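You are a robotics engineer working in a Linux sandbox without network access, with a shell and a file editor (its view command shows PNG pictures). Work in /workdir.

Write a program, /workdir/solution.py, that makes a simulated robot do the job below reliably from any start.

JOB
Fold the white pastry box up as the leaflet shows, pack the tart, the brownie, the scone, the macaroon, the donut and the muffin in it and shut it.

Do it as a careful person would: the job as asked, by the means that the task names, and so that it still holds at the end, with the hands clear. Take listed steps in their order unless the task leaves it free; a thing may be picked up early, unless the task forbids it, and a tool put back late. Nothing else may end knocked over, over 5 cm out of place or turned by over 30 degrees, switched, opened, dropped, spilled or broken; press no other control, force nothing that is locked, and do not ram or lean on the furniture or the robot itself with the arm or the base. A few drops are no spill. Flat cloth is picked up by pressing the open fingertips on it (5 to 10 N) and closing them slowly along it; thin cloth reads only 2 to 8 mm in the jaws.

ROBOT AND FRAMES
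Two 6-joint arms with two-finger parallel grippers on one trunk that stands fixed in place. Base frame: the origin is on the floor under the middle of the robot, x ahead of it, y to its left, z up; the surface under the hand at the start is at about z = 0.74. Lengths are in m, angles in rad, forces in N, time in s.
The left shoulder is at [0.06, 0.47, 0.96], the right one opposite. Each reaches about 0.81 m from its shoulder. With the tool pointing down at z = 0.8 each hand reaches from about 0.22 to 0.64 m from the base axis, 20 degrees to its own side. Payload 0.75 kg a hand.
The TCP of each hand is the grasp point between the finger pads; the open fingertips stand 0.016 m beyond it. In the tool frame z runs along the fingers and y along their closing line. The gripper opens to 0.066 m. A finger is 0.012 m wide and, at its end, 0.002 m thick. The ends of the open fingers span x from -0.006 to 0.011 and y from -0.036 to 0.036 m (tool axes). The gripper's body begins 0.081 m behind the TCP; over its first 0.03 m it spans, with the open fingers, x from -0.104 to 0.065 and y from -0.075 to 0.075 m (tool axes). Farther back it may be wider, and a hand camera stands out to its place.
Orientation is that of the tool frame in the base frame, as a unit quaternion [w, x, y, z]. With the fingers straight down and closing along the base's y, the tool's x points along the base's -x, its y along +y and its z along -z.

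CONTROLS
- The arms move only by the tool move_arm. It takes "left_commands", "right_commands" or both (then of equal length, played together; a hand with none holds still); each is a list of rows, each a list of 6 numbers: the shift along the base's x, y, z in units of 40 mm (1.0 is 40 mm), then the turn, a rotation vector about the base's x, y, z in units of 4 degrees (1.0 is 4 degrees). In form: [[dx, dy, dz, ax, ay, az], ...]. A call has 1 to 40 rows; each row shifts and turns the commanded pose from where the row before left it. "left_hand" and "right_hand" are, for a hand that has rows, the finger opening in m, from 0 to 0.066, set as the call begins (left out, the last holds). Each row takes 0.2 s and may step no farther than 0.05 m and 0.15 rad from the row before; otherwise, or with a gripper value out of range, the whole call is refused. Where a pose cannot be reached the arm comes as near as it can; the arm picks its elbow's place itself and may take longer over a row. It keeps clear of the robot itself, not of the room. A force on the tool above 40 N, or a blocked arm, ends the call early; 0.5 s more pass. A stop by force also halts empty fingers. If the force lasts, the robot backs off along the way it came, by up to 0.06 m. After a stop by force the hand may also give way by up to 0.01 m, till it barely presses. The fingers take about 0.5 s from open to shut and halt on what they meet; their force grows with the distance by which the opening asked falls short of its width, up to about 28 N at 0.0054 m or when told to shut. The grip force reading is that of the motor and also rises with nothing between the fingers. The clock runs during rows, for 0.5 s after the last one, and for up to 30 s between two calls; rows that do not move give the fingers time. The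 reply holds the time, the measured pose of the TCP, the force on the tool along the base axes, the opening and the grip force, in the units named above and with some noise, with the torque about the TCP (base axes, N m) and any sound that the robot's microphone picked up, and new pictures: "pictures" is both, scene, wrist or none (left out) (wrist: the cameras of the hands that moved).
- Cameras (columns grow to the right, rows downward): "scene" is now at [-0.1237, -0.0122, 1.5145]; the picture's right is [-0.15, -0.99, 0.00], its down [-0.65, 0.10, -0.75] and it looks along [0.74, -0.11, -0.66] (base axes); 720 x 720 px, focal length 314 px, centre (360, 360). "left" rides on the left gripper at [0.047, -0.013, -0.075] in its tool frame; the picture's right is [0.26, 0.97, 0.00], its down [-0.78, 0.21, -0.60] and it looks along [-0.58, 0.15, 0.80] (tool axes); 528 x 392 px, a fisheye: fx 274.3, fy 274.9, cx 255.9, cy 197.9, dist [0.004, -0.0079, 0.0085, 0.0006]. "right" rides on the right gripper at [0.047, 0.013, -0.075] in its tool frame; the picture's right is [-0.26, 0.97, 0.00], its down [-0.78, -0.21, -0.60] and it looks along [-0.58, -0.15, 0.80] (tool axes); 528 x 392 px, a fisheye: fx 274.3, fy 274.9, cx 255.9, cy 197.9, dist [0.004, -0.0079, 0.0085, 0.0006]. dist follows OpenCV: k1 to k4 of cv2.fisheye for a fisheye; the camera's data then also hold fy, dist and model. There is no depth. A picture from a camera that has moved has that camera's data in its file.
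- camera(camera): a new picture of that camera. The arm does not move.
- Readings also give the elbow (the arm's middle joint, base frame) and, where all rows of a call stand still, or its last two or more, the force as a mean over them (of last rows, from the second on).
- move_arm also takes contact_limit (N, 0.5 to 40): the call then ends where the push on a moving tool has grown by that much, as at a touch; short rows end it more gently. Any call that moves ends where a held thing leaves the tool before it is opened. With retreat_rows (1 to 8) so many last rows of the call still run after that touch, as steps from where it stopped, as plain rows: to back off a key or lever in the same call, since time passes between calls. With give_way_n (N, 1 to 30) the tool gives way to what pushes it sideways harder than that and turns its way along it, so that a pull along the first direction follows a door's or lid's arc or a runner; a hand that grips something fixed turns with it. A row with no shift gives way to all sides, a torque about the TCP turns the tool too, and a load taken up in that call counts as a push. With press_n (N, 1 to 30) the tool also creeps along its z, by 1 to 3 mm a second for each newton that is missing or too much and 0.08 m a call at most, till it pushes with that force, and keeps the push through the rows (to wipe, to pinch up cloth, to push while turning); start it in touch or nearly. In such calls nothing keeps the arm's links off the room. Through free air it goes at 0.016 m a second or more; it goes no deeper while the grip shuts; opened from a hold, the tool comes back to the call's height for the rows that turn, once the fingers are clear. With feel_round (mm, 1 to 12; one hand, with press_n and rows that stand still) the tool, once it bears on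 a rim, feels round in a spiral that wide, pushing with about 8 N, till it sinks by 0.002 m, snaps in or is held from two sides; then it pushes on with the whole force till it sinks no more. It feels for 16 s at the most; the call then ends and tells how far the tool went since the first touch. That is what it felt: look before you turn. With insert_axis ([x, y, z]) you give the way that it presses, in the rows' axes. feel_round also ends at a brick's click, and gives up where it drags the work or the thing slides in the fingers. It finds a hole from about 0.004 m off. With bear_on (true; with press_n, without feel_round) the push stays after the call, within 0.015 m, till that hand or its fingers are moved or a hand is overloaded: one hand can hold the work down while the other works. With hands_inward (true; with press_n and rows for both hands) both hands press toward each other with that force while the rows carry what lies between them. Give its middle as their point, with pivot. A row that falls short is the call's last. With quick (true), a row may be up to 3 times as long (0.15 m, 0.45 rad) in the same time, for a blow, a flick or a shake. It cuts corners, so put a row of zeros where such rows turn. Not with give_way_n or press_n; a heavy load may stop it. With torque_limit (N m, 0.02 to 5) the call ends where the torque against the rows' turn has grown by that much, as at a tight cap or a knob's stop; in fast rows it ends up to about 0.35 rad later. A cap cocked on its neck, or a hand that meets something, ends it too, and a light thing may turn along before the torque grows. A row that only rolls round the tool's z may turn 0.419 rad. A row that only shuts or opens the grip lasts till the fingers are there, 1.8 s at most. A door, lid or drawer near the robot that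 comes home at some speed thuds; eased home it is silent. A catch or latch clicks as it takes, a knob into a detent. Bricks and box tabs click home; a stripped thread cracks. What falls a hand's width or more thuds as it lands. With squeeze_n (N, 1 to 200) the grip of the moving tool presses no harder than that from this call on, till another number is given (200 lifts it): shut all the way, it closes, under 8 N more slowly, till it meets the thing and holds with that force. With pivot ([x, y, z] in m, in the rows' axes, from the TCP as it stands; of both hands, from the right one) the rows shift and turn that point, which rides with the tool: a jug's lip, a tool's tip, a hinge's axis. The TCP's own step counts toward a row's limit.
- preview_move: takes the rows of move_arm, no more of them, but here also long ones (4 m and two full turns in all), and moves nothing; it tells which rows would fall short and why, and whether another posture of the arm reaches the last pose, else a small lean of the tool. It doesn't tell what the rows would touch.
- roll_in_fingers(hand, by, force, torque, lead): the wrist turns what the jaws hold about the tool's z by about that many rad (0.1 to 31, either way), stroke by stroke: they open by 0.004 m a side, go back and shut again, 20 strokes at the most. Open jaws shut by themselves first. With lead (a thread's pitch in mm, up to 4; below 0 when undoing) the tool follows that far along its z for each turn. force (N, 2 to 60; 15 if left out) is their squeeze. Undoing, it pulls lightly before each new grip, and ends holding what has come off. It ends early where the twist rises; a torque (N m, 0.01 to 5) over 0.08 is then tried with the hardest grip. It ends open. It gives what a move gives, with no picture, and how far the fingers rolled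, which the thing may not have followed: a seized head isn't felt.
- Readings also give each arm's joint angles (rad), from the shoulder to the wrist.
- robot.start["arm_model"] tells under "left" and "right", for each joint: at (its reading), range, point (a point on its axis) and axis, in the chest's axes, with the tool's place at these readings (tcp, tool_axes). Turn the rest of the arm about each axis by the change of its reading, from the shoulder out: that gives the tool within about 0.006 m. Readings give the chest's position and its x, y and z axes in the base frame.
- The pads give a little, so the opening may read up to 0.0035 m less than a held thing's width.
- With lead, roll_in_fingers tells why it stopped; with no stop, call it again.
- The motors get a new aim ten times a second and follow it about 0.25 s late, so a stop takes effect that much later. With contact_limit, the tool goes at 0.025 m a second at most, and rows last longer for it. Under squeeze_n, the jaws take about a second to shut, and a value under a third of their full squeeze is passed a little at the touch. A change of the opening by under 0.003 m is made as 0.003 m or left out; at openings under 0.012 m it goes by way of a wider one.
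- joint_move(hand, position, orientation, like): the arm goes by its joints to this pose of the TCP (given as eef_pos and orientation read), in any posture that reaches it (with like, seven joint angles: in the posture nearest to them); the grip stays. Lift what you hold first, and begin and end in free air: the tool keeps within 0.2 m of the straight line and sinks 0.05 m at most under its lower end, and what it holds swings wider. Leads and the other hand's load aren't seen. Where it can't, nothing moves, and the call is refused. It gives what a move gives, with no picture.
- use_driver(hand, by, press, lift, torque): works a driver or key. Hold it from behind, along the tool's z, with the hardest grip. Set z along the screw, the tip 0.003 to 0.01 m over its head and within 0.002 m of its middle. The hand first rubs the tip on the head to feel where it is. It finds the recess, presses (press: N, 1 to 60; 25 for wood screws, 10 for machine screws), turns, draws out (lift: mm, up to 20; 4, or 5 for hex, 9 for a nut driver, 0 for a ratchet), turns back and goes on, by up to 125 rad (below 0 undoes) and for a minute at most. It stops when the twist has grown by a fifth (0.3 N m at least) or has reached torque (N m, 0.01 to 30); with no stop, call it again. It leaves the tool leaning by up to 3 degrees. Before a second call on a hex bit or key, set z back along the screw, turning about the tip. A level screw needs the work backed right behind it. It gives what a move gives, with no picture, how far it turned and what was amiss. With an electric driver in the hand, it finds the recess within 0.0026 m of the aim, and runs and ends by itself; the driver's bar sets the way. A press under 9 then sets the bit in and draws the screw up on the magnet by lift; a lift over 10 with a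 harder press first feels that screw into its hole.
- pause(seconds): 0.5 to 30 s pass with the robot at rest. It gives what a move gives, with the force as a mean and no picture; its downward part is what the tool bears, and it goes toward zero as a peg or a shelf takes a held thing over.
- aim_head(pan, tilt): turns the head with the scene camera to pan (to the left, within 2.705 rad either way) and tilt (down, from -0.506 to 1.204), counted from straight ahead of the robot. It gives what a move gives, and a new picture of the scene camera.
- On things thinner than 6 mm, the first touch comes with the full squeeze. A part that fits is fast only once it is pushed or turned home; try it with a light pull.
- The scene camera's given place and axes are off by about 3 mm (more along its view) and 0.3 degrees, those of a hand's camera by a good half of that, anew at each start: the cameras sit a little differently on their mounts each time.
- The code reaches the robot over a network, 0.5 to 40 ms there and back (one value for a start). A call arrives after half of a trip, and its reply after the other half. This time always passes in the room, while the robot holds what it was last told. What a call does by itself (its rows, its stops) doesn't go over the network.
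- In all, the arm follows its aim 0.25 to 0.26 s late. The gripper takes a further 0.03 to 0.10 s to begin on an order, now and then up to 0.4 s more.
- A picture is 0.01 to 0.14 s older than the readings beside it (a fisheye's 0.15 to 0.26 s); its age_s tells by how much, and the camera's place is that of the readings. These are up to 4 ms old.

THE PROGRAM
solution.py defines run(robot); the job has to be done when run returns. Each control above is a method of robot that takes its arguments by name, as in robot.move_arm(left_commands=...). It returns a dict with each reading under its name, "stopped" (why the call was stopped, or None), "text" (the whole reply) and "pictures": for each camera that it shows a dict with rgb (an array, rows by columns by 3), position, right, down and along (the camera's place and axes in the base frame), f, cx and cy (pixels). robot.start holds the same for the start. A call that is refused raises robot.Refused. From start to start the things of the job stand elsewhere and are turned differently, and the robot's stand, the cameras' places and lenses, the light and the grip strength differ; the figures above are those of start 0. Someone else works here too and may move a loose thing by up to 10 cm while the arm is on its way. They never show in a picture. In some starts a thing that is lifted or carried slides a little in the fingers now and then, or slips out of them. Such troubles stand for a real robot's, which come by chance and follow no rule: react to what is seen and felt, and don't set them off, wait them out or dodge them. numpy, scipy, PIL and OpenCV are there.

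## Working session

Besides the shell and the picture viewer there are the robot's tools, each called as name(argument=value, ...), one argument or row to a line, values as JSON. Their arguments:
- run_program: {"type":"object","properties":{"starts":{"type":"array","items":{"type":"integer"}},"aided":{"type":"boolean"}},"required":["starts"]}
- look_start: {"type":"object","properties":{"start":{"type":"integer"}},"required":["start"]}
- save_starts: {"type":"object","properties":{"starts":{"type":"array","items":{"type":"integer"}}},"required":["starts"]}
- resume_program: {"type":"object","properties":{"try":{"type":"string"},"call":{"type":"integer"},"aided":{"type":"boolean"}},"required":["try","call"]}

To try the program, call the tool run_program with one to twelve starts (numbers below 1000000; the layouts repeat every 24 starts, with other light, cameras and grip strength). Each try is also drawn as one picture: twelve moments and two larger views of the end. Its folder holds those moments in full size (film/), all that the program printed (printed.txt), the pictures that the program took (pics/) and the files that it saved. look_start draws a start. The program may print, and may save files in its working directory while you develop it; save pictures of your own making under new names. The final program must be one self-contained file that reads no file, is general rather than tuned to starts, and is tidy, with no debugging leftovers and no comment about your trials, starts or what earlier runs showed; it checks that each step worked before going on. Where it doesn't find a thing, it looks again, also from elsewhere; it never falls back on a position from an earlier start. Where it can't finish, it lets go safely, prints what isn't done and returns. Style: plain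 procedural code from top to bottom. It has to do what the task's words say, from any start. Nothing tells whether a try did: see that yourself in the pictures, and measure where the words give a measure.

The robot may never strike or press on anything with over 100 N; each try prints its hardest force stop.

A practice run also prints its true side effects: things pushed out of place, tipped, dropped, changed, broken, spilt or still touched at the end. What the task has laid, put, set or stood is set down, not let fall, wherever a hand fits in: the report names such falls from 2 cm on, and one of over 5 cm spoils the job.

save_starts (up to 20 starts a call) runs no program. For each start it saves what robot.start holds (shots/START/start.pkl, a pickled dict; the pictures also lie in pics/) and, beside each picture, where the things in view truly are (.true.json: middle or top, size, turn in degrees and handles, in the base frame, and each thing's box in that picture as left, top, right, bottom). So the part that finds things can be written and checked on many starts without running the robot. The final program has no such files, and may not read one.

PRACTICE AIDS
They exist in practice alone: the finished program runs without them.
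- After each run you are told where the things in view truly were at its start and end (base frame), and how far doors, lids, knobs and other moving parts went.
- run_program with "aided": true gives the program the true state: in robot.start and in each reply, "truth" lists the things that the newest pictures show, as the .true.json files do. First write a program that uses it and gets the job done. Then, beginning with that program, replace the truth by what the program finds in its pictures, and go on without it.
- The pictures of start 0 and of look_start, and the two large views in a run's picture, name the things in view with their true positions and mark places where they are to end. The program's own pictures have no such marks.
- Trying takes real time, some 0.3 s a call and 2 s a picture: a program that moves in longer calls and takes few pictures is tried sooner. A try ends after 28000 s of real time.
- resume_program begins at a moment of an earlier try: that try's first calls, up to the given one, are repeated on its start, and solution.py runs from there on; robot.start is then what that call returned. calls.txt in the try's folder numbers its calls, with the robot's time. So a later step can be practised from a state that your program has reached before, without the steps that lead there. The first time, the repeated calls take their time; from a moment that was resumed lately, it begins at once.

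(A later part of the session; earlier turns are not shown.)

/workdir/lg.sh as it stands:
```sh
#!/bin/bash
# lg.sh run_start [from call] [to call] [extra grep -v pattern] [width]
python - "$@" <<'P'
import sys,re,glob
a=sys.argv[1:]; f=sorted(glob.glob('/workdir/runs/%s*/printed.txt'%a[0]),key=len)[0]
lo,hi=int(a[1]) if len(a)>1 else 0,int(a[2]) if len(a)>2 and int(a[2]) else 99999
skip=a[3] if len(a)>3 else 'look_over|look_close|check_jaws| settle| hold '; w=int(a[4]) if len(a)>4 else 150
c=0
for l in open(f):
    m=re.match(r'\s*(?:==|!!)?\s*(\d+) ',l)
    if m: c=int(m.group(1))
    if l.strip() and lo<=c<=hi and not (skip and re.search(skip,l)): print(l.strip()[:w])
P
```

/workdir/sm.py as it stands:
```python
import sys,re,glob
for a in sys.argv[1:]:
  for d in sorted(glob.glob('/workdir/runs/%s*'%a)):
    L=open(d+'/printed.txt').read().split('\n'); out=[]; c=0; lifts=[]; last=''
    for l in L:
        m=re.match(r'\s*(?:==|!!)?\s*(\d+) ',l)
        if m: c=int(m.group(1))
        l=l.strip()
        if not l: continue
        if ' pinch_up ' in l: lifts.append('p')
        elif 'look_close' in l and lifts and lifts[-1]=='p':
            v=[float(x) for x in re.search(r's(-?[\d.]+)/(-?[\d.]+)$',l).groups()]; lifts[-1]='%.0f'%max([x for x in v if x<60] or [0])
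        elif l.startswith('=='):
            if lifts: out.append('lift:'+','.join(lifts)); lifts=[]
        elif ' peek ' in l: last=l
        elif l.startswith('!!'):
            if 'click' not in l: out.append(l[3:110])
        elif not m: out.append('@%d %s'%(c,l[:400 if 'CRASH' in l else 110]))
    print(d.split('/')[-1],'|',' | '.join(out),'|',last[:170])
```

run_program(
  starts=[35,36,37,38,41,42],
  aided=true,
)

```text
start 35: the program ran to its end; ended at 1165 s after 580 calls; force stops 1, the hardest at 40 N; side effects: none; picture: runs/112_start35/film.png
truly, at the start (base frame, m): white pastry box middle [0.371, 0.166, 0.741], turned 2.0 degrees; tart middle [0.305, -0.152, 0.751], turned -114.0 degrees; white pastry box inside top [0.371, 0.167, 0.742], turned 2.0 degrees; brownie middle [0.306, -0.302, 0.751], turned 7.0 degrees; scone middle [0.434, -0.127, 0.753], turned -124.0 degrees; macaroon middle [0.574, -0.22, 0.754], turned -133.0 degrees; donut middle [0.496, -0.349, 0.75], turned -131.0 degrees; muffin middle [0.416, -0.292, 0.755], turned -95.0 degrees; white pastry box front wall middle [0.376, 0.035, 0.741], turned to -0.0 degrees (shut 90.0, open 0.0); white pastry box wall top middle [0.377, 0.007, 0.741], turned to -0.0 degrees (shut 90.0, open 0.0); white pastry box inner wall middle [0.378, -0.021, 0.741], turned to -0.0 degrees (shut 90.0, open 0.0); white pastry box left front ear middle [0.25, 0.03, 0.741], turned to -0.0 degrees (shut 90.0, open 0.0); white pastry box right front ear middle [0.503, 0.039, 0.741], turned to -0.0 degrees (shut 90.0, open 0.0); white pastry box left side middle [0.244, 0.161, 0.741], turned to 0.0 degrees (shut 90.0, open 0.0); white pastry box right side middle [0.498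, 0.171, 0.741], turned to 0.0 degrees (shut 90.0, open 0.0); white pastry box back wall middle [0.367, 0.297, 0.741], turned to -0.0 degrees (shut 90.0, open 0.0)
truly, at the end (base frame, m): white pastry box middle [0.343, 0.034, 0.741], turned -2.0 degrees; white pastry box inside top [0.343, 0.036, 0.742], turned -2.0 degrees; white pastry box back wall middle [0.346, 0.14, 0.767], turned to 88.4 degrees (shut 90.0, open 0.0); white pastry box wall top middle [0.34, -0.068, 0.793], turned to 88.0 degrees (shut 90.0, open 0.0); white pastry box front wall middle [0.34, -0.07, 0.767], turned to 89.5 degrees (shut 90.0, open 0.0); white pastry box inner wall middle [0.34, -0.065, 0.768], turned to 91.2 degrees (shut 90.0, open 0.0)
truly, parts that move: white pastry box front wall turns from 90 (shut) to 0 (open) degrees: -0 at the start, -12.5 to 90.5 on the way, 89.5 at the end; white pastry box wall top turns from 90 (shut) to 0 (open) degrees: -0 at the start, -4.3 to 101.1 on the way, 88 at the end; white pastry box inner wall turns from 90 (shut) to 0 (open) degrees: -0 at the start, -3.6 to 106.5 on the way, 91.2 at the end; white pastry box left front ear turns from 90 (shut) to 0 (open) degrees: -0 at the start, -81.9 to 152.8 on the way, 89.6 at the end; white pastry box right front ear turns from 90 (shut) to 0 (open) degrees: -0 at the start, -81.9 to 151.5 on the way, 89.6 at the end; white pastry box left side turns from 90 (shut) to 0 (open) degrees: 0 at the start, 0 to 167.7 on the way, 90.2 at the end; white pastry box right side turns from 90 (shut) to 0 (open) degrees: 0 at the start, 0 to 168.2 on the way, 90 at the end; white pastry box back wall turns from 90 (shut) to 0 (open) degrees: -0 at the start, -2 to 90.5 on the way, 88.4 at the end

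start 36: the program ran to its end; ended at 1309 s after 684 calls; force stops 0; side effects: none; picture: runs/112_start36/film.png
truly, at the start (base frame, m): white pastry box middle [0.385, 0.108, 0.741], turned 6.0 degrees; tart middle [0.449, -0.213, 0.751], turned -165.0 degrees; white pastry box inside top [0.385, 0.109, 0.742], turned 6.0 degrees; brownie middle [0.35, -0.273, 0.751], turned 0.0 degrees; scone middle [0.33, -0.176, 0.753], turned 47.0 degrees; macaroon middle [0.448, -0.315, 0.754], turned 124.0 degrees; donut middle [0.551, -0.125, 0.75], turned -162.0 degrees; muffin middle [0.638, -0.287, 0.755], turned 36.0 degrees; white pastry box front wall middle [0.4, -0.022, 0.741], turned to -0.0 degrees (shut 90.0, open 0.0); white pastry box left side middle [0.259, 0.094, 0.741], turned to 0.0 degrees (shut 90.0, open 0.0); white pastry box wall top middle [0.403, -0.05, 0.741], turned to -0.0 degrees (shut 90.0, open 0.0); white pastry box left front ear middle [0.274, -0.036, 0.741], turned to -0.0 degrees (shut 90.0, open 0.0); white pastry box inner wall middle [0.406, -0.078, 0.741], turned to -0.0 degrees (shut 90.0, open 0.0); white pastry box right side middle [0.512, 0.122, 0.741], turned to 0.0 degrees (shut 90.0, open 0.0); white pastry box right front ear middle [0.526, -0.009, 0.741], turned to -0.0 degrees (shut 90.0, open 0.0); white pastry box back wall middle [0.371, 0.238, 0.741], turned to -0.0 degrees (shut 90.0, open 0.0)
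truly, at the end (base frame, m): white pastry box middle [0.394, -0.008, 0.741], turned -6.0 degrees; white pastry box inside top [0.395, -0.006, 0.742], turned -6.0 degrees; donut middle [0.44, 0.058, 0.752], turned -109.0 degrees; muffin middle [0.424, -0.074, 0.757], turned 91.0 degrees; white pastry box wall top middle [0.384, -0.11, 0.793], turned to 89.0 degrees (shut 90.0, open 0.0); white pastry box left back ear middle [0.331, 0.098, 0.767], turned to 96.5 degrees (shut 90.0, open 0.0); white pastry box front wall middle [0.384, -0.112, 0.767], turned to 89.5 degrees (shut 90.0, open 0.0); white pastry box inner wall middle [0.385, -0.107, 0.768], turned to 90.2 degrees (shut 90.0, open 0.0); white pastry box lid flap middle [0.385, -0.104, 0.765], turned to 88.0 degrees (shut 90.0, open 0.0); white pastry box back wall middle [0.405, 0.097, 0.767], turned to 89.5 degrees (shut 90.0, open 0.0)
truly, parts that move: white pastry box front wall turns from 90 (shut) to 0 (open) degrees: -0 at the start, -9 to 90.6 on the way, 89.5 at the end; white pastry box left side turns from 90 (shut) to 0 (open) degrees: 0 at the start, 0 to 166.5 on the way, 90.3 at the end; white pastry box wall top turns from 90 (shut) to 0 (open) degrees: -0 at the start, -2.7 to 102.2 on the way, 89 at the end; white pastry box left front ear turns from 90 (shut) to 0 (open) degrees: -0 at the start, -78.3 to 152.2 on the way, 89.6 at the end; white pastry box inner wall turns from 90 (shut) to 0 (open) degrees: -0 at the start, -2.1 to 104.1 on the way, 90.2 at the end; white pastry box right side turns from 90 (shut) to 0 (open) degrees: 0 at the start, 0 to 168 on the way, 89.5 at the end; white pastry box right front ear turns from 90 (shut) to 0 (open) degrees: -0 at the start,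 -81.9 to 151.9 on the way, 89.6 at the end; white pastry box back wall turns from 90 (shut) to 0 (open) degrees: -0 at the start, -5.9 to 90.6 on the way, 89.5 at the end

start 37: the program ran to its end; ended at 1565 s after 708 calls; force stops 2, the hardest at 52 N; side effects: welcome muffin broken; picture: runs/112_start37/film.png
truly, at the start (base frame, m): white pastry box middle [0.409, 0.182, 0.741], turned -9.0 degrees; tart middle [0.361, -0.079, 0.751], turned -108.0 degrees; white pastry box inside top [0.409, 0.183, 0.742], turned -9.0 degrees; brownie middle [0.377, -0.167, 0.751], turned 113.0 degrees; scone middle [0.374, -0.247, 0.753], turned -73.0 degrees; macaroon middle [0.478, -0.13, 0.754], turned -173.0 degrees; donut middle [0.528, -0.052, 0.75], turned 122.0 degrees; muffin middle [0.551, -0.244, 0.755], turned -102.0 degrees; white pastry box left front ear middle [0.264, 0.071, 0.741], turned to -0.0 degrees (shut 90.0, open 0.0); white pastry box front wall middle [0.389, 0.053, 0.741], turned to -0.0 degrees (shut 90.0, open 0.0); white pastry box wall top middle [0.385, 0.025, 0.741], turned to -0.0 degrees (shut 90.0, open 0.0); white pastry box inner wall middle [0.38, -0.003, 0.741], turned to -0.0 degrees (shut 90.0, open 0.0); white pastry box left side middle [0.283, 0.201, 0.741], turned to 0.0 degrees (shut 90.0, open 0.0); white pastry box right front ear middle [0.514, 0.032, 0.741], turned to -0.0 degrees (shut 90.0, open 0.0); white pastry box right side middle [0.535, 0.162, 0.741], turned to 0.0 degrees (shut 90.0, open 0.0); white pastry box left back ear middle [0.304, 0.33, 0.741], turned to 0.0 degrees (shut 90.0, open 0.0)
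truly, at the end (base frame, m): white pastry box middle [0.351, 0.039, 0.741], turned -2.0 degrees; tart middle [0.391, 0.039, 0.753], turned -71.0 degrees; white pastry box inside top [0.351, 0.04, 0.742], turned -2.0 degrees; brownie middle [0.393, 0.11, 0.753], turned 62.0 degrees; scone middle [0.306, 0.045, 0.755], turned 160.0 degrees; macaroon middle [0.384, -0.008, 0.756], turned 78.0 degrees; donut middle [0.309, 0.113, 0.752], turned 174.0 degrees; muffin middle [0.313, -0.005, 0.755], turned 127.0 degrees; white pastry box lid flap middle [0.362, 0.335, 0.919], turned to 68.0 degrees (shut 90.0, open 0.0); white pastry box left lid wing middle [0.266, 0.258, 0.851], turned to 100.7 degrees (shut 90.0, open 0.0); white pastry box lid middle [0.36, 0.265, 0.833], turned to 10.0 degrees (shut 90.0, open 0.0); white pastry box right lid wing middle [0.453, 0.251, 0.851], turned to 100.6 degrees (shut 90.0, open 0.0); white pastry box back wall middle [0.356, 0.166, 0.754], turned to 30.4 degrees (shut 90.0, open 0.0); white pastry box left back ear middle [0.281, 0.142, 0.767], turned to 93.6 degrees (shut 90.0, open 0.0); white pastry box right back ear middle [0.428, 0.136, 0.767], turned to 93.7 degrees (shut 90.0, open 0.0); white pastry box wall top middle [0.347, -0.064, 0.793], turned to 86.9 degrees (shut 90.0, open 0.0)
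truly, parts that move: white pastry box left front ear turns from 90 (shut) to 0 (open) degrees: -0 at the start, -81.9 to 152.6 on the way, 89.6 at the end; white pastry box front wall turns from 90 (shut) to 0 (open) degrees: -0 at the start, -21.4 to 90.7 on the way, 89.5 at the end; white pastry box wall top turns from 90 (shut) to 0 (open) degrees: -0 at the start, -5 to 97.1 on the way, 86.9 at the end; white pastry box inner wall turns from 90 (shut) to 0 (open) degrees: -0 at the start, -4.1 to 104.1 on the way, 92.3 at the end; white pastry box left side turns from 90 (shut) to 0 (open) degrees: 0 at the start, 0 to 167.8 on the way, 89.5 at the end; white pastry box right front ear turns from 90 (shut) to 0 (open) degrees: -0 at the start, -81.9 to 151.6 on the way, 89.6 at the end; white pastry box right side turns from 90 (shut) to 0 (open) degrees: 0 at the start, 0 to 167.9 on the way, 89.6 at the end; white pastry box left back ear turns from 90 (shut) to 0 (open) degrees: 0 at the start, -81.9 to 172 on the way, 93.6 at the end

start 38: the program ran to its end; ended at 682 s after 349 calls; force stops 0; side effects: none; picture: runs/112_start38/film.png
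truly, at the start (base frame, m): white pastry box middle [0.391, 0.208, 0.741], turned 13.0 degrees; tart middle [0.326, -0.099, 0.751], turned -112.0 degrees; white pastry box inside top [0.391, 0.21, 0.742], turned 13.0 degrees; brownie middle [0.357, -0.256, 0.751], turned -177.0 degrees; scone middle [0.413, -0.181, 0.753], turned -18.0 degrees; macaroon middle [0.241, -0.154, 0.754], turned 62.0 degrees; donut middle [0.552, -0.085, 0.75], turned -39.0 degrees; muffin middle [0.487, -0.334, 0.755], turned -99.0 degrees; white pastry box front wall middle [0.421, 0.081, 0.741], turned to -0.0 degrees (shut 90.0, open 0.0); white pastry box wall top middle [0.428, 0.054, 0.741], turned to -0.0 degrees (shut 90.0, open 0.0); white pastry box inner wall middle [0.434, 0.026, 0.741], turned to -0.0 degrees (shut 90.0, open 0.0); white pastry box left front ear middle [0.298, 0.051, 0.741], turned to -0.0 degrees (shut 90.0, open 0.0); white pastry box left side middle [0.268, 0.179, 0.741], turned to 0.0 degrees (shut 90.0, open 0.0); white pastry box right front ear middle [0.545, 0.11, 0.741], turned to -0.0 degrees (shut 90.0, open 0.0); white pastry box right side middle [0.515, 0.238, 0.741], turned to 0.0 degrees (shut 90.0, open 0.0); white pastry box back wall middle [0.361, 0.336, 0.741], turned to -0.0 degrees (shut 90.0, open 0.0)
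truly, at the end (base frame, m): white pastry box middle [0.392, 0.131, 0.741], turned 23.0 degrees; tart middle [0.326, -0.099, 0.751], turned -112.0 degrees; white pastry box inside top [0.391, 0.132, 0.742], turned 23.0 degrees; brownie middle [0.357, -0.256, 0.751], turned -177.0 degrees; scone middle [0.413, -0.181, 0.753], turned -18.0 degrees; macaroon middle [0.241, -0.154, 0.754], turned 62.0 degrees; donut middle [0.552, -0.085, 0.75], turned -39.0 degrees; muffin middle [0.487, -0.334, 0.755], turned -99.0 degrees; white pastry box lid flap middle [0.241, 0.481, 0.741], turned to 0.2 degrees (shut 90.0, open 0.0); white pastry box lid middle [0.29, 0.368, 0.741], turned to 0.0 degrees (shut 90.0, open 0.0); white pastry box right lid wing middle [0.397, 0.418, 0.741], turned to 0.3 degrees (shut 90.0, open 0.0); white pastry box left lid wing middle [0.179, 0.325, 0.741], turned to 1.1 degrees (shut 90.0, open 0.0); white pastry box back wall middle [0.34, 0.251, 0.741], turned to -0.0 degrees (shut 90.0, open 0.0); white pastry box right back ear middle [0.42, 0.251, 0.767], turned to 98.3 degrees (shut 90.0, open 0.0); white pastry box left back ear middle [0.284, 0.192, 0.768], turned to 98.0 degrees (shut 90.0, open 0.0); white pastry box right side middle [0.484, 0.171, 0.767], turned to 90.0 degrees (shut 90.0, open 0.0)
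truly, parts that move: white pastry box front wall turns from 90 (shut) to 0 (open) degrees: -0 at the start, -16.5 to 21.6 on the way, 1.1 at the end; white pastry box wall top turns from 90 (shut) to 0 (open) degrees: -0 at the start, -4 to 85.5 on the way, 44.9 at the end; white pastry box inner wall turns from 90 (shut) to 0 (open) degrees: -0 at the start, -4.6 to 11.5 on the way, -0.2 at the end; white pastry box left front ear turns from 90 (shut) to 0 (open) degrees: -0 at the start, -81.6 to 152.5 on the way, 78.6 at the end; white pastry box left side turns from 90 (shut) to 0 (open) degrees: 0 at the start, 0 to 167.6 on the way, 87.6 at the end; white pastry box right front ear turns from 90 (shut) to 0 (open) degrees: -0 at the start, -81.9 to 151.4 on the way, 78.1 at the end; white pastry box right side turns from 90 (shut) to 0 (open) degrees: 0 at the start, 0 to 168 on the way, 90 at the end; white pastry box back wall turns from 90 (shut) to 0 (open) degrees: -0 at the start, -2.1 to 8.4 on the way, -0 at the end

start 41: the program ran to its end; ended at 809 s after 452 calls; force stops 4, the hardest at 53 N; side effects: none; picture: runs/112_start41/film.png
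truly, at the start (base frame, m): white pastry box middle [0.455, 0.141, 0.741], turned -6.0 degrees; tart middle [0.391, -0.256, 0.751], turned -3.0 degrees; white pastry box inside top [0.455, 0.142, 0.742], turned -6.0 degrees; brownie middle [0.478, -0.201, 0.751], turned -30.0 degrees; scone middle [0.339, -0.128, 0.753], turned -109.0 degrees; macaroon middle [0.626, -0.21, 0.754], turned 151.0 degrees; donut middle [0.517, -0.118, 0.75], turned 28.0 degrees; muffin middle [0.422, -0.117, 0.755], turned 146.0 degrees; white pastry box left front ear middle [0.316, 0.023, 0.741], turned to -0.0 degrees (shut 90.0, open 0.0); white pastry box left side middle [0.328, 0.154, 0.741], turned to 0.0 degrees (shut 90.0, open 0.0); white pastry box front wall middle [0.442, 0.011, 0.741], turned to -0.0 degrees (shut 90.0, open 0.0); white pastry box wall top middle [0.439, -0.017, 0.741], turned to -0.0 degrees (shut 90.0, open 0.0); white pastry box inner wall middle [0.436, -0.045, 0.741], turned to -0.0 degrees (shut 90.0, open 0.0); white pastry box left back ear middle [0.342, 0.283, 0.741], turned to 0.0 degrees (shut 90.0, open 0.0); white pastry box right front ear middle [0.568, -0.002, 0.741], turned to -0.0 degrees (shut 90.0, open 0.0); white pastry box right side middle [0.581, 0.128, 0.741], turned to 0.0 degrees (shut 90.0, open 0.0)
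truly, at the end (base frame, m): white pastry box middle [0.393, 0.134, 0.741], turned -3.0 degrees; tart middle [0.391, -0.256, 0.751], turned -3.0 degrees; white pastry box inside top [0.394, 0.135, 0.742], turned -3.0 degrees; brownie middle [0.478, -0.201, 0.751], turned -30.0 degrees; scone middle [0.339, -0.128, 0.753], turned -109.0 degrees; macaroon middle [0.626, -0.21, 0.754], turned 151.0 degrees; donut middle [0.517, -0.118, 0.75], turned 28.0 degrees; muffin middle [0.422, -0.117, 0.755], turned 146.0 degrees; white pastry box left lid wing middle [0.291, 0.402, 0.741], turned to 0.0 degrees (shut 90.0, open 0.0); white pastry box lid middle [0.409, 0.391, 0.741], turned to 0.0 degrees (shut 90.0, open 0.0); white pastry box left back ear middle [0.326, 0.236, 0.767], turned to 98.0 degrees (shut 90.0, open 0.0); white pastry box lid flap middle [0.417, 0.514, 0.741], turned to 0.3 degrees (shut 90.0, open 0.0); white pastry box back wall middle [0.401, 0.264, 0.741], turned to -0.0 degrees (shut 90.0, open 0.0); white pastry box right lid wing middle [0.528, 0.388, 0.741], turned to 0.2 degrees (shut 90.0, open 0.0); white pastry box right back ear middle [0.473, 0.228, 0.767], turned to 96.7 degrees (shut 90.0, open 0.0); white pastry box left side middle [0.293, 0.14, 0.767], turned to 90.0 degrees (shut 90.0, open 0.0)
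truly, parts that move: white pastry box left front ear turns from 90 (shut) to 0 (open) degrees: -0 at the start, -77.1 to 152.4 on the way, 89.6 at the end; white pastry box left side turns from 90 (shut) to 0 (open) degrees: 0 at the start, 0 to 166.6 on the way, 90 at the end; white pastry box front wall turns from 90 (shut) to 0 (open) degrees: -0 at the start, -13.5 to 90.5 on the way, 89.5 at the end; white pastry box wall top turns from 90 (shut) to 0 (open) degrees: -0 at the start, -4.4 to 102.3 on the way, 88.6 at the end; white pastry box inner wall turns from 90 (shut) to 0 (open) degrees: -0 at the start, -3.6 to 105.8 on the way, 90.6 at the end; white pastry box left back ear turns from 90 (shut) to 0 (open) degrees: 0 at the start, -78.6 to 172 on the way, 98 at the end; white pastry box right front ear turns from 90 (shut) to 0 (open) degrees: -0 at the start, -81.9 to 150.8 on the way, 89.6 at the end; white pastry box right side turns from 90 (shut) to 0 (open) degrees: 0 at the start, 0 to 167.7 on the way, 90 at the end

start 42: the program ran to its end; ended at 863 s after 485 calls; force stops 4, the hardest at 54 N; side effects: none; picture: runs/112_start42/film.png
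truly, at the start (base frame, m): white pastry box middle [0.45, 0.154, 0.741], turned -1.0 degrees; tart middle [0.446, -0.146, 0.751], turned -113.0 degrees; white pastry box inside top [0.45, 0.156, 0.742], turned -1.0 degrees; brownie middle [0.551, -0.205, 0.751], turned -156.0 degrees; scone middle [0.406, -0.273, 0.753], turned -18.0 degrees; macaroon middle [0.35, -0.109, 0.754], turned 70.0 degrees; donut middle [0.545, -0.098, 0.75], turned -6.0 degrees; muffin middle [0.433, -0.065, 0.756], turned -13.0 degrees; white pastry box inner wall middle [0.447, -0.033, 0.741], turned to -0.0 degrees (shut 90.0, open 0.0); white pastry box left front ear middle [0.321, 0.024, 0.741], turned to -0.0 degrees (shut 90.0, open 0.0); white pastry box left side middle [0.322, 0.156, 0.741], turned to 0.0 degrees (shut 90.0, open 0.0); white pastry box wall top middle [0.448, -0.005, 0.741], turned to -0.0 degrees (shut 90.0, open 0.0); white pastry box front wall middle [0.448, 0.024, 0.741], turned to -0.0 degrees (shut 90.0, open 0.0); white pastry box left back ear middle [0.324, 0.286, 0.741], turned to 0.0 degrees (shut 90.0, open 0.0); white pastry box right front ear middle [0.575, 0.022, 0.741], turned to -0.0 degrees (shut 90.0, open 0.0); white pastry box back wall middle [0.451, 0.285, 0.741], turned to 0.0 degrees (shut 90.0, open 0.0)
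truly, at the end (base frame, m): white pastry box middle [0.407, 0.158, 0.741], turned 24.0 degrees; tart middle [0.446, -0.146, 0.751], turned -113.0 degrees; white pastry box inside top [0.406, 0.16, 0.742], turned 24.0 degrees; brownie middle [0.551, -0.205, 0.751], turned -156.0 degrees; scone middle [0.406, -0.273, 0.753], turned -18.0 degrees; macaroon middle [0.35, -0.109, 0.754], turned 70.0 degrees; donut middle [0.545, -0.098, 0.75], turned -6.0 degrees; muffin middle [0.347, -0.203, 0.755], turned -35.0 degrees; white pastry box lid middle [0.302, 0.394, 0.741], turned to 0.0 degrees (shut 90.0, open 0.0); white pastry box lid flap middle [0.252, 0.506, 0.741], turned to 0.1 degrees (shut 90.0, open 0.0); white pastry box left lid wing middle [0.192, 0.349, 0.741], turned to 0.0 degrees (shut 90.0, open 0.0); white pastry box right lid wing middle [0.409, 0.446, 0.741], turned to 0.2 degrees (shut 90.0, open 0.0); white pastry box back wall middle [0.354, 0.278, 0.741], turned to -0.0 degrees (shut 90.0, open 0.0); white pastry box left back ear middle [0.299, 0.218, 0.767], turned to 97.9 degrees (shut 90.0, open 0.0); white pastry box right back ear middle [0.434, 0.278, 0.767], turned to 98.2 degrees (shut 90.0, open 0.0); white pastry box left side middle [0.314, 0.117, 0.767], turned to 89.1 degrees (shut 90.0, open 0.0)
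truly, parts that move: white pastry box inner wall turns from 90 (shut) to 0 (open) degrees: -0 at the start, -3.9 to 21.7 on the way, 6 at the end; white pastry box left front ear turns from 90 (shut) to 0 (open) degrees: -0 at the start, -81.9 to 152.6 on the way, 61.7 at the end; white pastry box left side turns from 90 (shut) to 0 (open) degrees: 0 at the start, 0 to 167.7 on the way, 89.1 at the end; white pastry box wall top turns from 90 (shut) to 0 (open) degrees: -0 at the start, -4.8 to 158.9 on the way, 76.3 at the end; white pastry box front wall turns from 90 (shut) to 0 (open) degrees: -0 at the start, -14.6 to 42.9 on the way, 5 at the end; white pastry box left back ear turns from 90 (shut) to 0 (open) degrees: 0 at the start, -81.9 to 172 on the way, 97.9 at the end; white pastry box right front ear turns from 90 (shut) to 0 (open) degrees: -0 at the start, -81.9 to 147.6 on the way, 76.1 at the end; white pastry box back wall turns from 90 (shut) to 0 (open) degrees: 0 at the start, -2.3 to 8.9 on the way, -0 at the end
```

```bash
cd /workdir; python sm.py 112; tail -n +5 o1.txt | cut -c1-700; tail -n +13 o2.txt | grep -v '^ *$' | sed -E 's/<[a-z_ +-]+: //g; s/\[[-0-9,]+\] //g' | cut -c1-400
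```

```text
112_start35 | lift:0,0,7,17 | 148 ['stopped in row 2 (left hand): the force on the tool passed its limit at 40 N (the readings are from a | @148 folding up the other side wall: stopped in row 2 (left hand): the force on the tool passed its limit at 40 N ( | lift:0,3,12 | 346 ['stopped in row 5 (right hand): the held thing left the tool; the commanded pose is now the measured o | 350 ['stopped in row 4 (right hand): the held thing left the tool; the commanded pose is now the measured o | @578 The box is folded, packed and shut. | @578 END 580 1165.4 | 578 peek cpu 3 B=88 T=88 F=90 I=91 fl=87 L=93 w-=99 s+=90 s-=90 box(343,34,-2.7)
112_start36 | lift:2,12 | @232 folding up the other side wall: the side wall stays on the table | lift:-0,-0,0,-0,-1,-1,-1,3,13 | @682 The box is folded, packed and shut. | @682 END 684 1309.3 | 682 peek cpu 3 B=90 T=89 F=90 I=90 fl=88 L=92 w-=96 s-=90 s+=90 box(395,-7,-5.8)
112_start37 | lift:2,13 | lift:0,6,15 | 337 ['stopped in row 4 (right hand): the held thing left the tool; the commanded pose is now the measured o | 419 ['stopped in row 2 (left hand): the force on the tool passed its limit at 52 N (the readings are from a | @419 pressing in the wings: stopped in row 2 (left hand): the force on the tool passed its limit at 52 N (the readi | 447 ['stopped in row 2 (left hand): the force on the tool passed its limit at 48 N (the readings are from a | @447 pressing in the wings: stopped in row 2 (left hand): the force on the tool passed its limit at 48 N (the readi | @541 packing the pastries: the pastry is not where it was | @641 packing the pastries: a pastry cannot be found | @663 packing the pastries: a pastry cannot be found | @685 packing the pastries: a pastry cannot be found | @707 packing the pastries: a pastry cannot be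 found | @707 Not done: packing the pastries, and all that follows it. | @707 END 708 1564.7 | 619 peek cpu 1 T=87 I=92 F=90 s+=90 s-=90 be+=94 fl=68 B=30 box(341,37,-2.5) err(-9.8,-1.7,-0.3) OFF be+:101/94
112_start38 | lift:3,14 | lift:1,12 | @293 raising the front wall: the front wall stays down | @311 raising the front wall: the front wall stays down | @329 raising the front wall: the front wall stays down | @347 raising the front wall: the front wall stays down | @347 Not done: raising the front wall, and all that follows it. | @347 END 349 681.6 | 277 peek cpu 5 s-=90 fe-=79 be-=98 fe+=78 s+=87 box(381,122,22.7) err(0.4,-4.8,-0.4)
112_start41 | lift:1,13 | lift:-0,0,11 | 210 ["left hand out of reach, approached as far as the arm can: row 1 (row 1: the arm can't take that pose  | 311 ['stopped in row 4 (left hand): the force on the tool passed its limit at 40 N (the readings are from a | @311 rolling the front wall: stopped in row 4 (left hand): the force on the tool passed its limit at 40 N (the read | @352 rolling the front wall: stopped in row 6 (left hand): the force on the tool passed its limit at 40 N (the read | 395 ['stopped in row 7 (left hand): the force on the tool passed its limit at 40 N (the readings are from a | @395 rolling the front wall: stopped in row 7 (left hand): the force on the tool passed its limit at 40 N (the read | 442 ['stopped in row 2 (right hand): the force on the tool passed its limit at 53 N (the readings are from  | @442 rolling the front wall: stopped in row 2 (right hand): the force on the tool passed its limit at 53 N (the rea | @442 Not done: rolling the front wall, and all that follows it. | @442 END 452 808.6 | 299 peek cpu 2 s+=89 be+=97 fe+=86 F=34 fe-=79 box(387,143,-3.1) err(-2.3,-1.8,0.0) OFF fe+:77/86
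112_start42 | 68 ['stopped in row 2 (left hand): the force on the tool passed its limit at 40 N (the readings are from af | @68 folding up a side wall: stopped in row 2 (left hand): the force on the tool passed its limit at 40 N (the read | lift:1,12 | lift:2,13 | 338 ['stopped in row 2 (left hand): the force on the tool passed its limit at 40 N (the readings are from a | @338 rolling the front wall: stopped in row 2 (left hand): the force on the tool passed its limit at 40 N (the read | @385 rolling the front wall: the tabs did not click home | 428 ['stopped in row 2 (right hand): the force on the tool passed its limit at 54 N (the readings are from  | @428 rolling the front wall: stopped in row 2 (right hand): the force on the tool passed its limit at 54 N (the rea | 475 ['stopped in row 2 (right hand): the force on the tool passed its limit at 54 N (the readings are from  | @475 rolling the front wall: stopped in row 2 (right hand): the force on the tool passed its limit at 54 N (the rea | @475 Not done: rolling the front wall, and all that follows it. | @475 END 485 863.1 | 318 peek cpu 1 s+=89 be+=98 T=33 fe+=76 F=13 fe-=79 box(416,121,23.3) err(-1.7,-2.8,-0.3) OFF T:0/33 F:34/13
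15 (91s) <a side: maL(41,-4) [304,206,38] <fold_side side+: [302,195,40] <other side: maR(48,-20) doR(55,-26) [404,135,27] 64s <fold_side side-: [419,137,33] <fold_ear front ear-: [380,120,24] <fold_ear front ear+: [332,98,48] <squeeze_ear back ear-: [396,121,22] <front: [379,119,22] <lid: taR(55,-18) scR(26,2) [432,-15,14] <packing: [419,-14,3] scL maR taR muR doR !! packing the pastries: no hand can take a pastry to the box !! packing the pastries: no hand can take a pastry to the box !! packing the pastries: no hand can take a pastry to the box !! packing the pastries: no hand can take a pastry to the box GAVE UP
   STRAIN carry_pastry/carry_pastry/travel 114
23 (124s) <a side: scL(37,-7) doL(28,0) <other side: maR(45,-18) muR(53,-25) [404,174,38] 89s <fold_ear front ear-: [317,243,27] <fold_ear front ear+: [329,201,47] <squeeze_ear back ear-: [403,155,33] <lid: scR(57,-18) brR(60,-9) [429,-44,11] <packing: [427,-19,8] doR maR brR scR muR taR DONE
   STRAIN carry_pastry/carry_pastry/travel 114; STRAIN carry_pastry/carry_pastry 112; STRAIN fold_ear 140; STRAIN fold_ear/approach/travel 140
2:1 (162s) <a side: muL(57,2) [301,206,38] <fold_side side+: [303,202,39] [301,203,41] <other side: scR(36,-9) doR(61,-22) muR(61,-14) [404,156,37] 111s <fold_side side-: [430,161,38] !! folding up the other side wall: the side wall stays on the table [428,156,39] <fold_ear front ear-: [316,181,22] <fold_ear front ear+: [331,136,48] <squeeze_ear back ear-: [406,139,33] <front: [379,122,32] <lid: taR(43,-15) [479,46,34] <raise_back : taR(30,-3) scR(28,7) brR(54,-27) [466,-20,19] <packing: [444,-44,8] taR maR muR scR doR brR DONE
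   STRAIN carry_pastry/carry_pastry/travel 113; STRAIN carry_pastry/carry_pastry 112; STRAIN fold_rim 115
8:1 (172s) <a side: scR(47,-20) muL(54,5) [310,145,31] <other side: taR(41,-13) brR(52,-11) muR(63,-18) [402,144,28] 102s <fold_ear front ear+: [329,118,49] <squeeze_ear back ear-: [404,118,27] <front: [306,101,3] <lid: taR(57,-27) brR(57,-0) [414,-20,7] scR maR doR muR taR !! packing the pastries: no hand can take a pastry to the box !! packing the pastries: no hand can take a pastry to the box !! packing the pastries: no hand can take a pastry to the box !! packing the pastries: no hand can take a pastry to the box GAVE UP
   STRAIN carry_pastry/carry_pastry/travel 113; STRAIN carry_pastry/carry_pastry 126
15:1 (98s) <a side: maL(44,-7) [329,177,38] <other side: maR(48,-20) doR(55,-27) [405,137,28] 62s <fold_ear front ear+: [331,99,49] <squeeze_ear back ear-: [393,119,23] <front: [379,120,23] <lid: taR(26,2) scR(54,-18) [431,-22,13] <packing: [419,-22,3] taL maR scR muR doR !! packing the pastries: no hand can take a pastry to the box !! packing the pastries: no hand can take a pastry to the box !! packing the pastries: no hand can take a pastry to the box !! packing the pastries: no hand can take a pastry to the box GAVE UP
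   STRAIN carry_pastry/carry_pastry/travel 114; PAST hold/bear_down -1
23:1 (191s) <a side: scL(37,-7) doL(29,-1) <other side: maR(46,-18) muR(53,-24) scR(55,-16) brR(60,-7) doR(59,-25) [403,116,28] 158s <fold_side side-: [420,121,33] [441,138,38] <fold_ear front ear-: [367,117,23] <fold_ear front ear+: [331,80,49] <squeeze_ear back ear-: [405,101,28] <lid: [433,-44,13] <packing: [428,-18,8] maR scR muR doR taR !! packing the pastries: no hand can take a pastry to the box !! packing the pastries: no hand can take a pastry to the box !! packing the pastries: no hand can take a pastry to the box !! packing the pastries: no hand can take a pastry to the box GAVE UP
   STRAIN carry_pastry/carry_pastry/travel 114; STRAIN carry_pastry/carry_pastry 112
2:2 (40s) <a side: doR(61,-22) muL(48,-3) [356,204,37] <fold_side side-: [353,199,38] [357,198,37] <other side: scR(28,-1) muR(61,-13) [382,120,29] <fold_side side+: [382,117,33] <fold_ear back ear-: [419,140,43] <fold_ear front ear-: [378,140,34] <fold_ear front ear+: [367,117,49] <squeeze_ear back ear-: [402,125,33] <front: [381,121,28] <lid: taR(54,-27) brR(59,-5) [429,-16,18] <raise_back : [431,78,24] <packing: [426,-22,8] scR maR muR taR doR !! packing the pastries: no hand can take a pastry to the box !! packing the pastries: no hand can take a pastry to the box !! packing the pastries: no hand can take a pastry to the box !! packing the pastries: no hand can take a pastry to the box G
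   
8:2 (122s) <a side: scR(48,-21) muL(55,5) [308,144,31] <fold_side side+: [305,118,35] !! folding up a side wall: the side wall stays on the table [303,94,34] [306,80,34] <other side: taR(50,-11) brR(63,-20) muR(44,-16) [406,120,28] 98s <fold_ear front ear+: [328,82,48] <squeeze_ear back ear-: [406,119,28] <front: [321,79,3] <lid: muR(57,-27) taR(57,-0) [433,-40,13] <packing: [391,-4,9] taR scR maR doR brR muR DONE
   STRAIN carry_pastry/carry_pastry/travel 137; STRAIN carry_pastry/carry_pastry 128; STRAIN carry_pastry/set_down 136
15:2 (76s) <a side: maL(43,-7) [329,184,38] <other side: maR(48,-20) doR(55,-27) [406,142,29] 65s <fold_side side-: [404,138,28] !! folding in the ears: the other hand finds no place to hold the box !! folding in the ears: the other hand finds no place to hold the box !! folding in the ears: the other hand finds no place to hold the box !! folding in the ears: the other hand finds no place to hold the box GAVE UP
   STRAIN carry_pastry/carry_pastry/travel 114; STRAIN carry_pastry/carry_pastry 116
23:2 (114s) <a side: scL(37,-7) doL(29,-0) <other side: maR(45,-18) muR(53,-24) [406,178,38] 86s <fold_ear front ear-: [319,240,28] <fold_ear front ear+: [330,204,48] <squeeze_ear back ear-: [405,164,33] <front: [382,161,33] <lid: scR(57,-18) brR(59,-10) doR(26,2) [428,-42,12] <packing: [428,-27,8] maR doL brR scR muR taR DONE
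   STRAIN carry_pastry/carry_pastry/travel 114; STRAIN carry_pastry/carry_pastry 112; STRAIN fold_ear 140; STRAIN fold_ear/approach/travel 141
7 (42s) maR scR brR doR muR taR DONE
9 (41s) doR muR scR brR maR taR DONE
10 (48s) taR scR doR maR brR muR DONE
11 (50s) scR taR muR brR maR doR DONE
12 (47s) scR doR taR brR maR muR DONE
13 (48s) !! folding up the other side wall: the side wall stays on the table taR(46,-26) doR brR maR scR taR muR DONE
14 (48s) taR(39,-33) scR maR doR brR taR muR DONE
16 (35s) brR(44,-20) taR doR muR brR maR scR DONE
17 (43s) !! folding up the other side wall: the side wall stays on the table muR(35,-33) doR(48,-29) scR brR taR doR maR muR DONE
18 (78s) muR(34,-20) maR(50,-29) taR doR muR brR scR maR DONE
19 (46s) !! folding up a side wall: the side wall stays on the table muR taR brR doR scR maR DONE
20 (33s) scR doR muR brR taR maR DONE
21 (37s) brR maR muR doR taR scR DONE
22 (37s) taR(37,-27) muR(46,-22) scR muR doR taR maR brR DONE
   STRAIN carry_pastry/set_down 181; STRAIN carry_pastry/carry_pastry/travel 181
```

```bash
cd /workdir; ./lg.sh 112_start38 266 312 'look_over|find_past'; echo; ./lg.sh 112_start42 295 319 'look_over|find_past'; grep -h "peek" runs/1{04,11,12}*/printed.txt | grep -E " F=[1-4][0-9]" | cut -c1-130; diff <(sed -n '/^FRONT_LIFT/,/^def roll_poses/p' dev_103/p7_fold.py) <(sed -n '/^FRONT_LIFT/,/^def roll_poses/p' dev/p7_fold.py)
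```

```text
270 look_close left box(395,243,-12.0) err(-0.9,-4.0,-0.1) s89.1/93.9
272 check_jaws left 0.6/33
276 carry_box left ('side-', 0.0, -1, 0) [ -15.3 -120.6   35.3] box(381,122,22.7) err(0.4,-4.8,-0.4)
276 move_box [380. 120.  23.]
277 peek cpu 5 s-=90 fe-=79 be-=98 fe+=78 s+=87 box(381,122,22.7) err(0.4,-4.8,-0.4)
== 277 t=541 raising the front wall ()
277 settle [  0.  -1. -20.]
279 look_close left box(382,121,22.5) err(1.2,-5.8,-0.4) s90.0/93.9
281 check_jaws left 0.6/34
283 look_close right box(378,122,22.6) err(-2.6,-4.5,-0.3) s92.0/93.9
293 judge 2 [209, 165, 253] box(377,126,22.3) err(-0.6,-4.5,-0.2) OFF T:0/44 F:-3/6 s+=90 be+=98 fe+=78 T=44 F=6 fe-=79
raising the front wall: the front wall stays down
294 settle [  0.  -1. -20.]
297 look_close left box(381,128,22.1) err(3.1,-1.9,-0.6) OFF s+:97/90 F:-5/6 T:0/44 s96.6/93.9
299 check_jaws left 0.6/33
301 look_close right box(384,127,22.7) err(0.9,-4.6,-0.1) OFF s+:96/90 T:0/44 F:-4/6 s96.0/93.9
311 judge 2 [216, 155, 301] box(385,127,22.6) err(0.1,-4.2,-0.2) OFF T:0/44 s+=90 be+=98 fe+=78 T=44 F=2 fe-=79
raising the front wall: the front wall stays down
312 settle [  0.  -1. -20.]

296 check_jaws left 0.8/33
300 carry_box left ('side-', 0.0, -1, 0) [   8.5 -137.4   29.4] box(412,122,23.0) err(0.4,-1.9,-0.5) OFF s-:82/90
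300 move_box [405. 120.  23.]
301 peek cpu 9 s-=90 fe-=79 be-=98 fe+=76 s+=88 box(412,122,23.0) err(0.4,-1.9,-0.5) OFF s-:82/90
== 301 t=566 raising the front wall ()
301 settle [ -0.  -1. -20.]
303 look_close left box(415,122,23.0) err(3.1,-2.1,-0.4) OFF s-:82/90 s93.7/82.1
305 check_jaws left 0.8/32
307 look_close right box(414,123,23.0) err(-2.0,-1.8,-0.2) s94.2/82.1
317 judge 0 [323, 202, 266] box(416,121,23.3) err(-1.7,-2.8,-0.3) OFF T:0/33 F:34/13 s+=89 be+=98 T=33 fe+=76 F=13 fe-=79
318 peek cpu 1 s+=89 be+=98 T=33 fe+=76 F=13 fe-=79 box(416,121,23.3) err(-1.7,-2.8,-0.3) OFF T:0/33 F:34/13
== 318 t=596 rolling the front wall ()
318 settle [ -0.  -1. -20.]
288 peek cpu 2 s+=90 be+=98 fe+=87 F=34 fe-=78 box(367,45,23.7) err(-0.1,0.6,0.1) OFF fe+:80/87
606 peek cpu 1 s+=90 be+=98 fe+=86 F=32 fe-=78 be-=98 box(401,81,12.8) err(-7.2,-2.9,0.0)
316 peek cpu 4 s+=89 be+=98 fe+=85 F=32 fe-=79 box(337,139,7.3) err(-8.6,5.6,0.7)
567 peek cpu 1 s+=90 be+=98 fe+=86 F=33 fe-=78 box(332,107,17.1) err(1.7,3.1,0.2)
615 peek cpu 1 s+=90 be+=99 fe+=87 F=35 fe-=79 box(296,102,2.8) err(-2.7,-0.1,-0.1) OFF fe+:80/87
397 peek cpu 1 s+=90 be+=99 fe+=87 F=34 fe-=79 box(337,121,14.2) err(-2.4,1.5,0.2)
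321 peek cpu 1 s+=90 be+=98 fe+=86 F=33 fe-=79 box(346,123,12.4) err(2.0,-0.1,-0.5) OFF fe+:79/86
446 peek cpu 2 s+=89 be+=97 fe+=86 F=36 fe-=79 box(370,80,13.1) err(3.1,0.1,-0.1) OFF fe+:79/86
310 peek cpu 2 s+=89 be+=98 fe+=84 F=30 fe-=79 box(326,86,-3.0) err(-5.8,-2.1,0.0)
299 peek cpu 2 s+=89 be+=97 fe+=86 F=34 fe-=79 box(387,143,-3.1) err(-2.3,-1.8,0.0) OFF fe+:77/86
318 peek cpu 1 s+=89 be+=98 T=33 fe+=76 F=13 fe-=79 box(416,121,23.3) err(-1.7,-2.8,-0.3) OFF T:0/33 F:34/13
1,2c1,3
< FRONT_LIFT = 12
< RAISE_PATH = ((-0.115, 0.012), (-0.088, 0.012), (-0.078, 0.035), (-0.06, 0.053), (-0.035, 0.064), (-0.002, 0.066))
---
> FRONT_LIFT, RAISE_OPENING = 12, 0.045
> RAISE_PATH = ((-0.121, 0.017), (-0.081, 0.017), (-0.083, 0.038), (-0.081, 0.055), (-0.073, 0.077), (-0.056, 0.096), (-0.031, 0.107),
>               (0.002, 0.109))
23,24c24
<     rise = 2 * END_Y * np.sin(np.radians(FRONT_LIFT))
<     return [outer_pose(spot, depth + 0.004, height + rise, -25, SWEEP_OPENING) for depth, height in path]
---
>     return [outer_pose(spot, depth, height, -25, RAISE_OPENING) for depth, height in path]
31c31
<     return [front_need(raise_poses, SWEEP_OPENING), grasp]
---
>     return [front_need(raise_poses, RAISE_OPENING), grasp]
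35c35,36
<     """The left hand lifts the box's front by a side wall; the right one gets a finger under the front wall and stands it up."""
---
>     """The left hand lifts the box's front by a side wall, till the front wall's edge comes up between the right
>     hand's fingers; the outer one then carries the wall upright."""
41c42
<     approach('right', raise_poses(crease_spot('front', *option), [(-0.125, 0.02)])[0], SWEEP_OPENING)
---
>     approach('right', raise_poses(crease_spot('front', *option), [(-0.121, 0.06)])[0], RAISE_OPENING)
44c45
<     move({'right': raise_poses(spot, [(-0.125, 0.012)])})
---
>     move({'right': poses[:1]}, step=0.012)
46,48c47,49
<     move({'right': poses[:2]}, step=0.008, touching=('right',))
<     move({'right': poses[2:]}, push={'right': pressing(2, inner_tip(spot, -SWEEP_OPENING), spot['inward'])}, step=0.008, wait=8)
<     move({'right': raise_poses(spot, ((-0.03, 0.085), (-0.06, 0.11), (-0.1, 0.11)))})
---
>     move({'right': poses[1:2]}, step=0.008, touching=('right',))
>     move({'right': poses[2:]}, push={'right': pressing(2, inner_tip(spot, -RAISE_OPENING), spot['inward'])}, step=0.008, wait=8)
>     move({'right': raise_poses(spot, ((-0.026, 0.128), (-0.056, 0.153), (-0.105, 0.153)))})
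53c54
<     move({'right': raise_poses(spot, [(-0.11, 0.07)])}, look=True)
---
>     move({'right': raise_poses(spot, [(-0.115, 0.113)])}, look=True)
```

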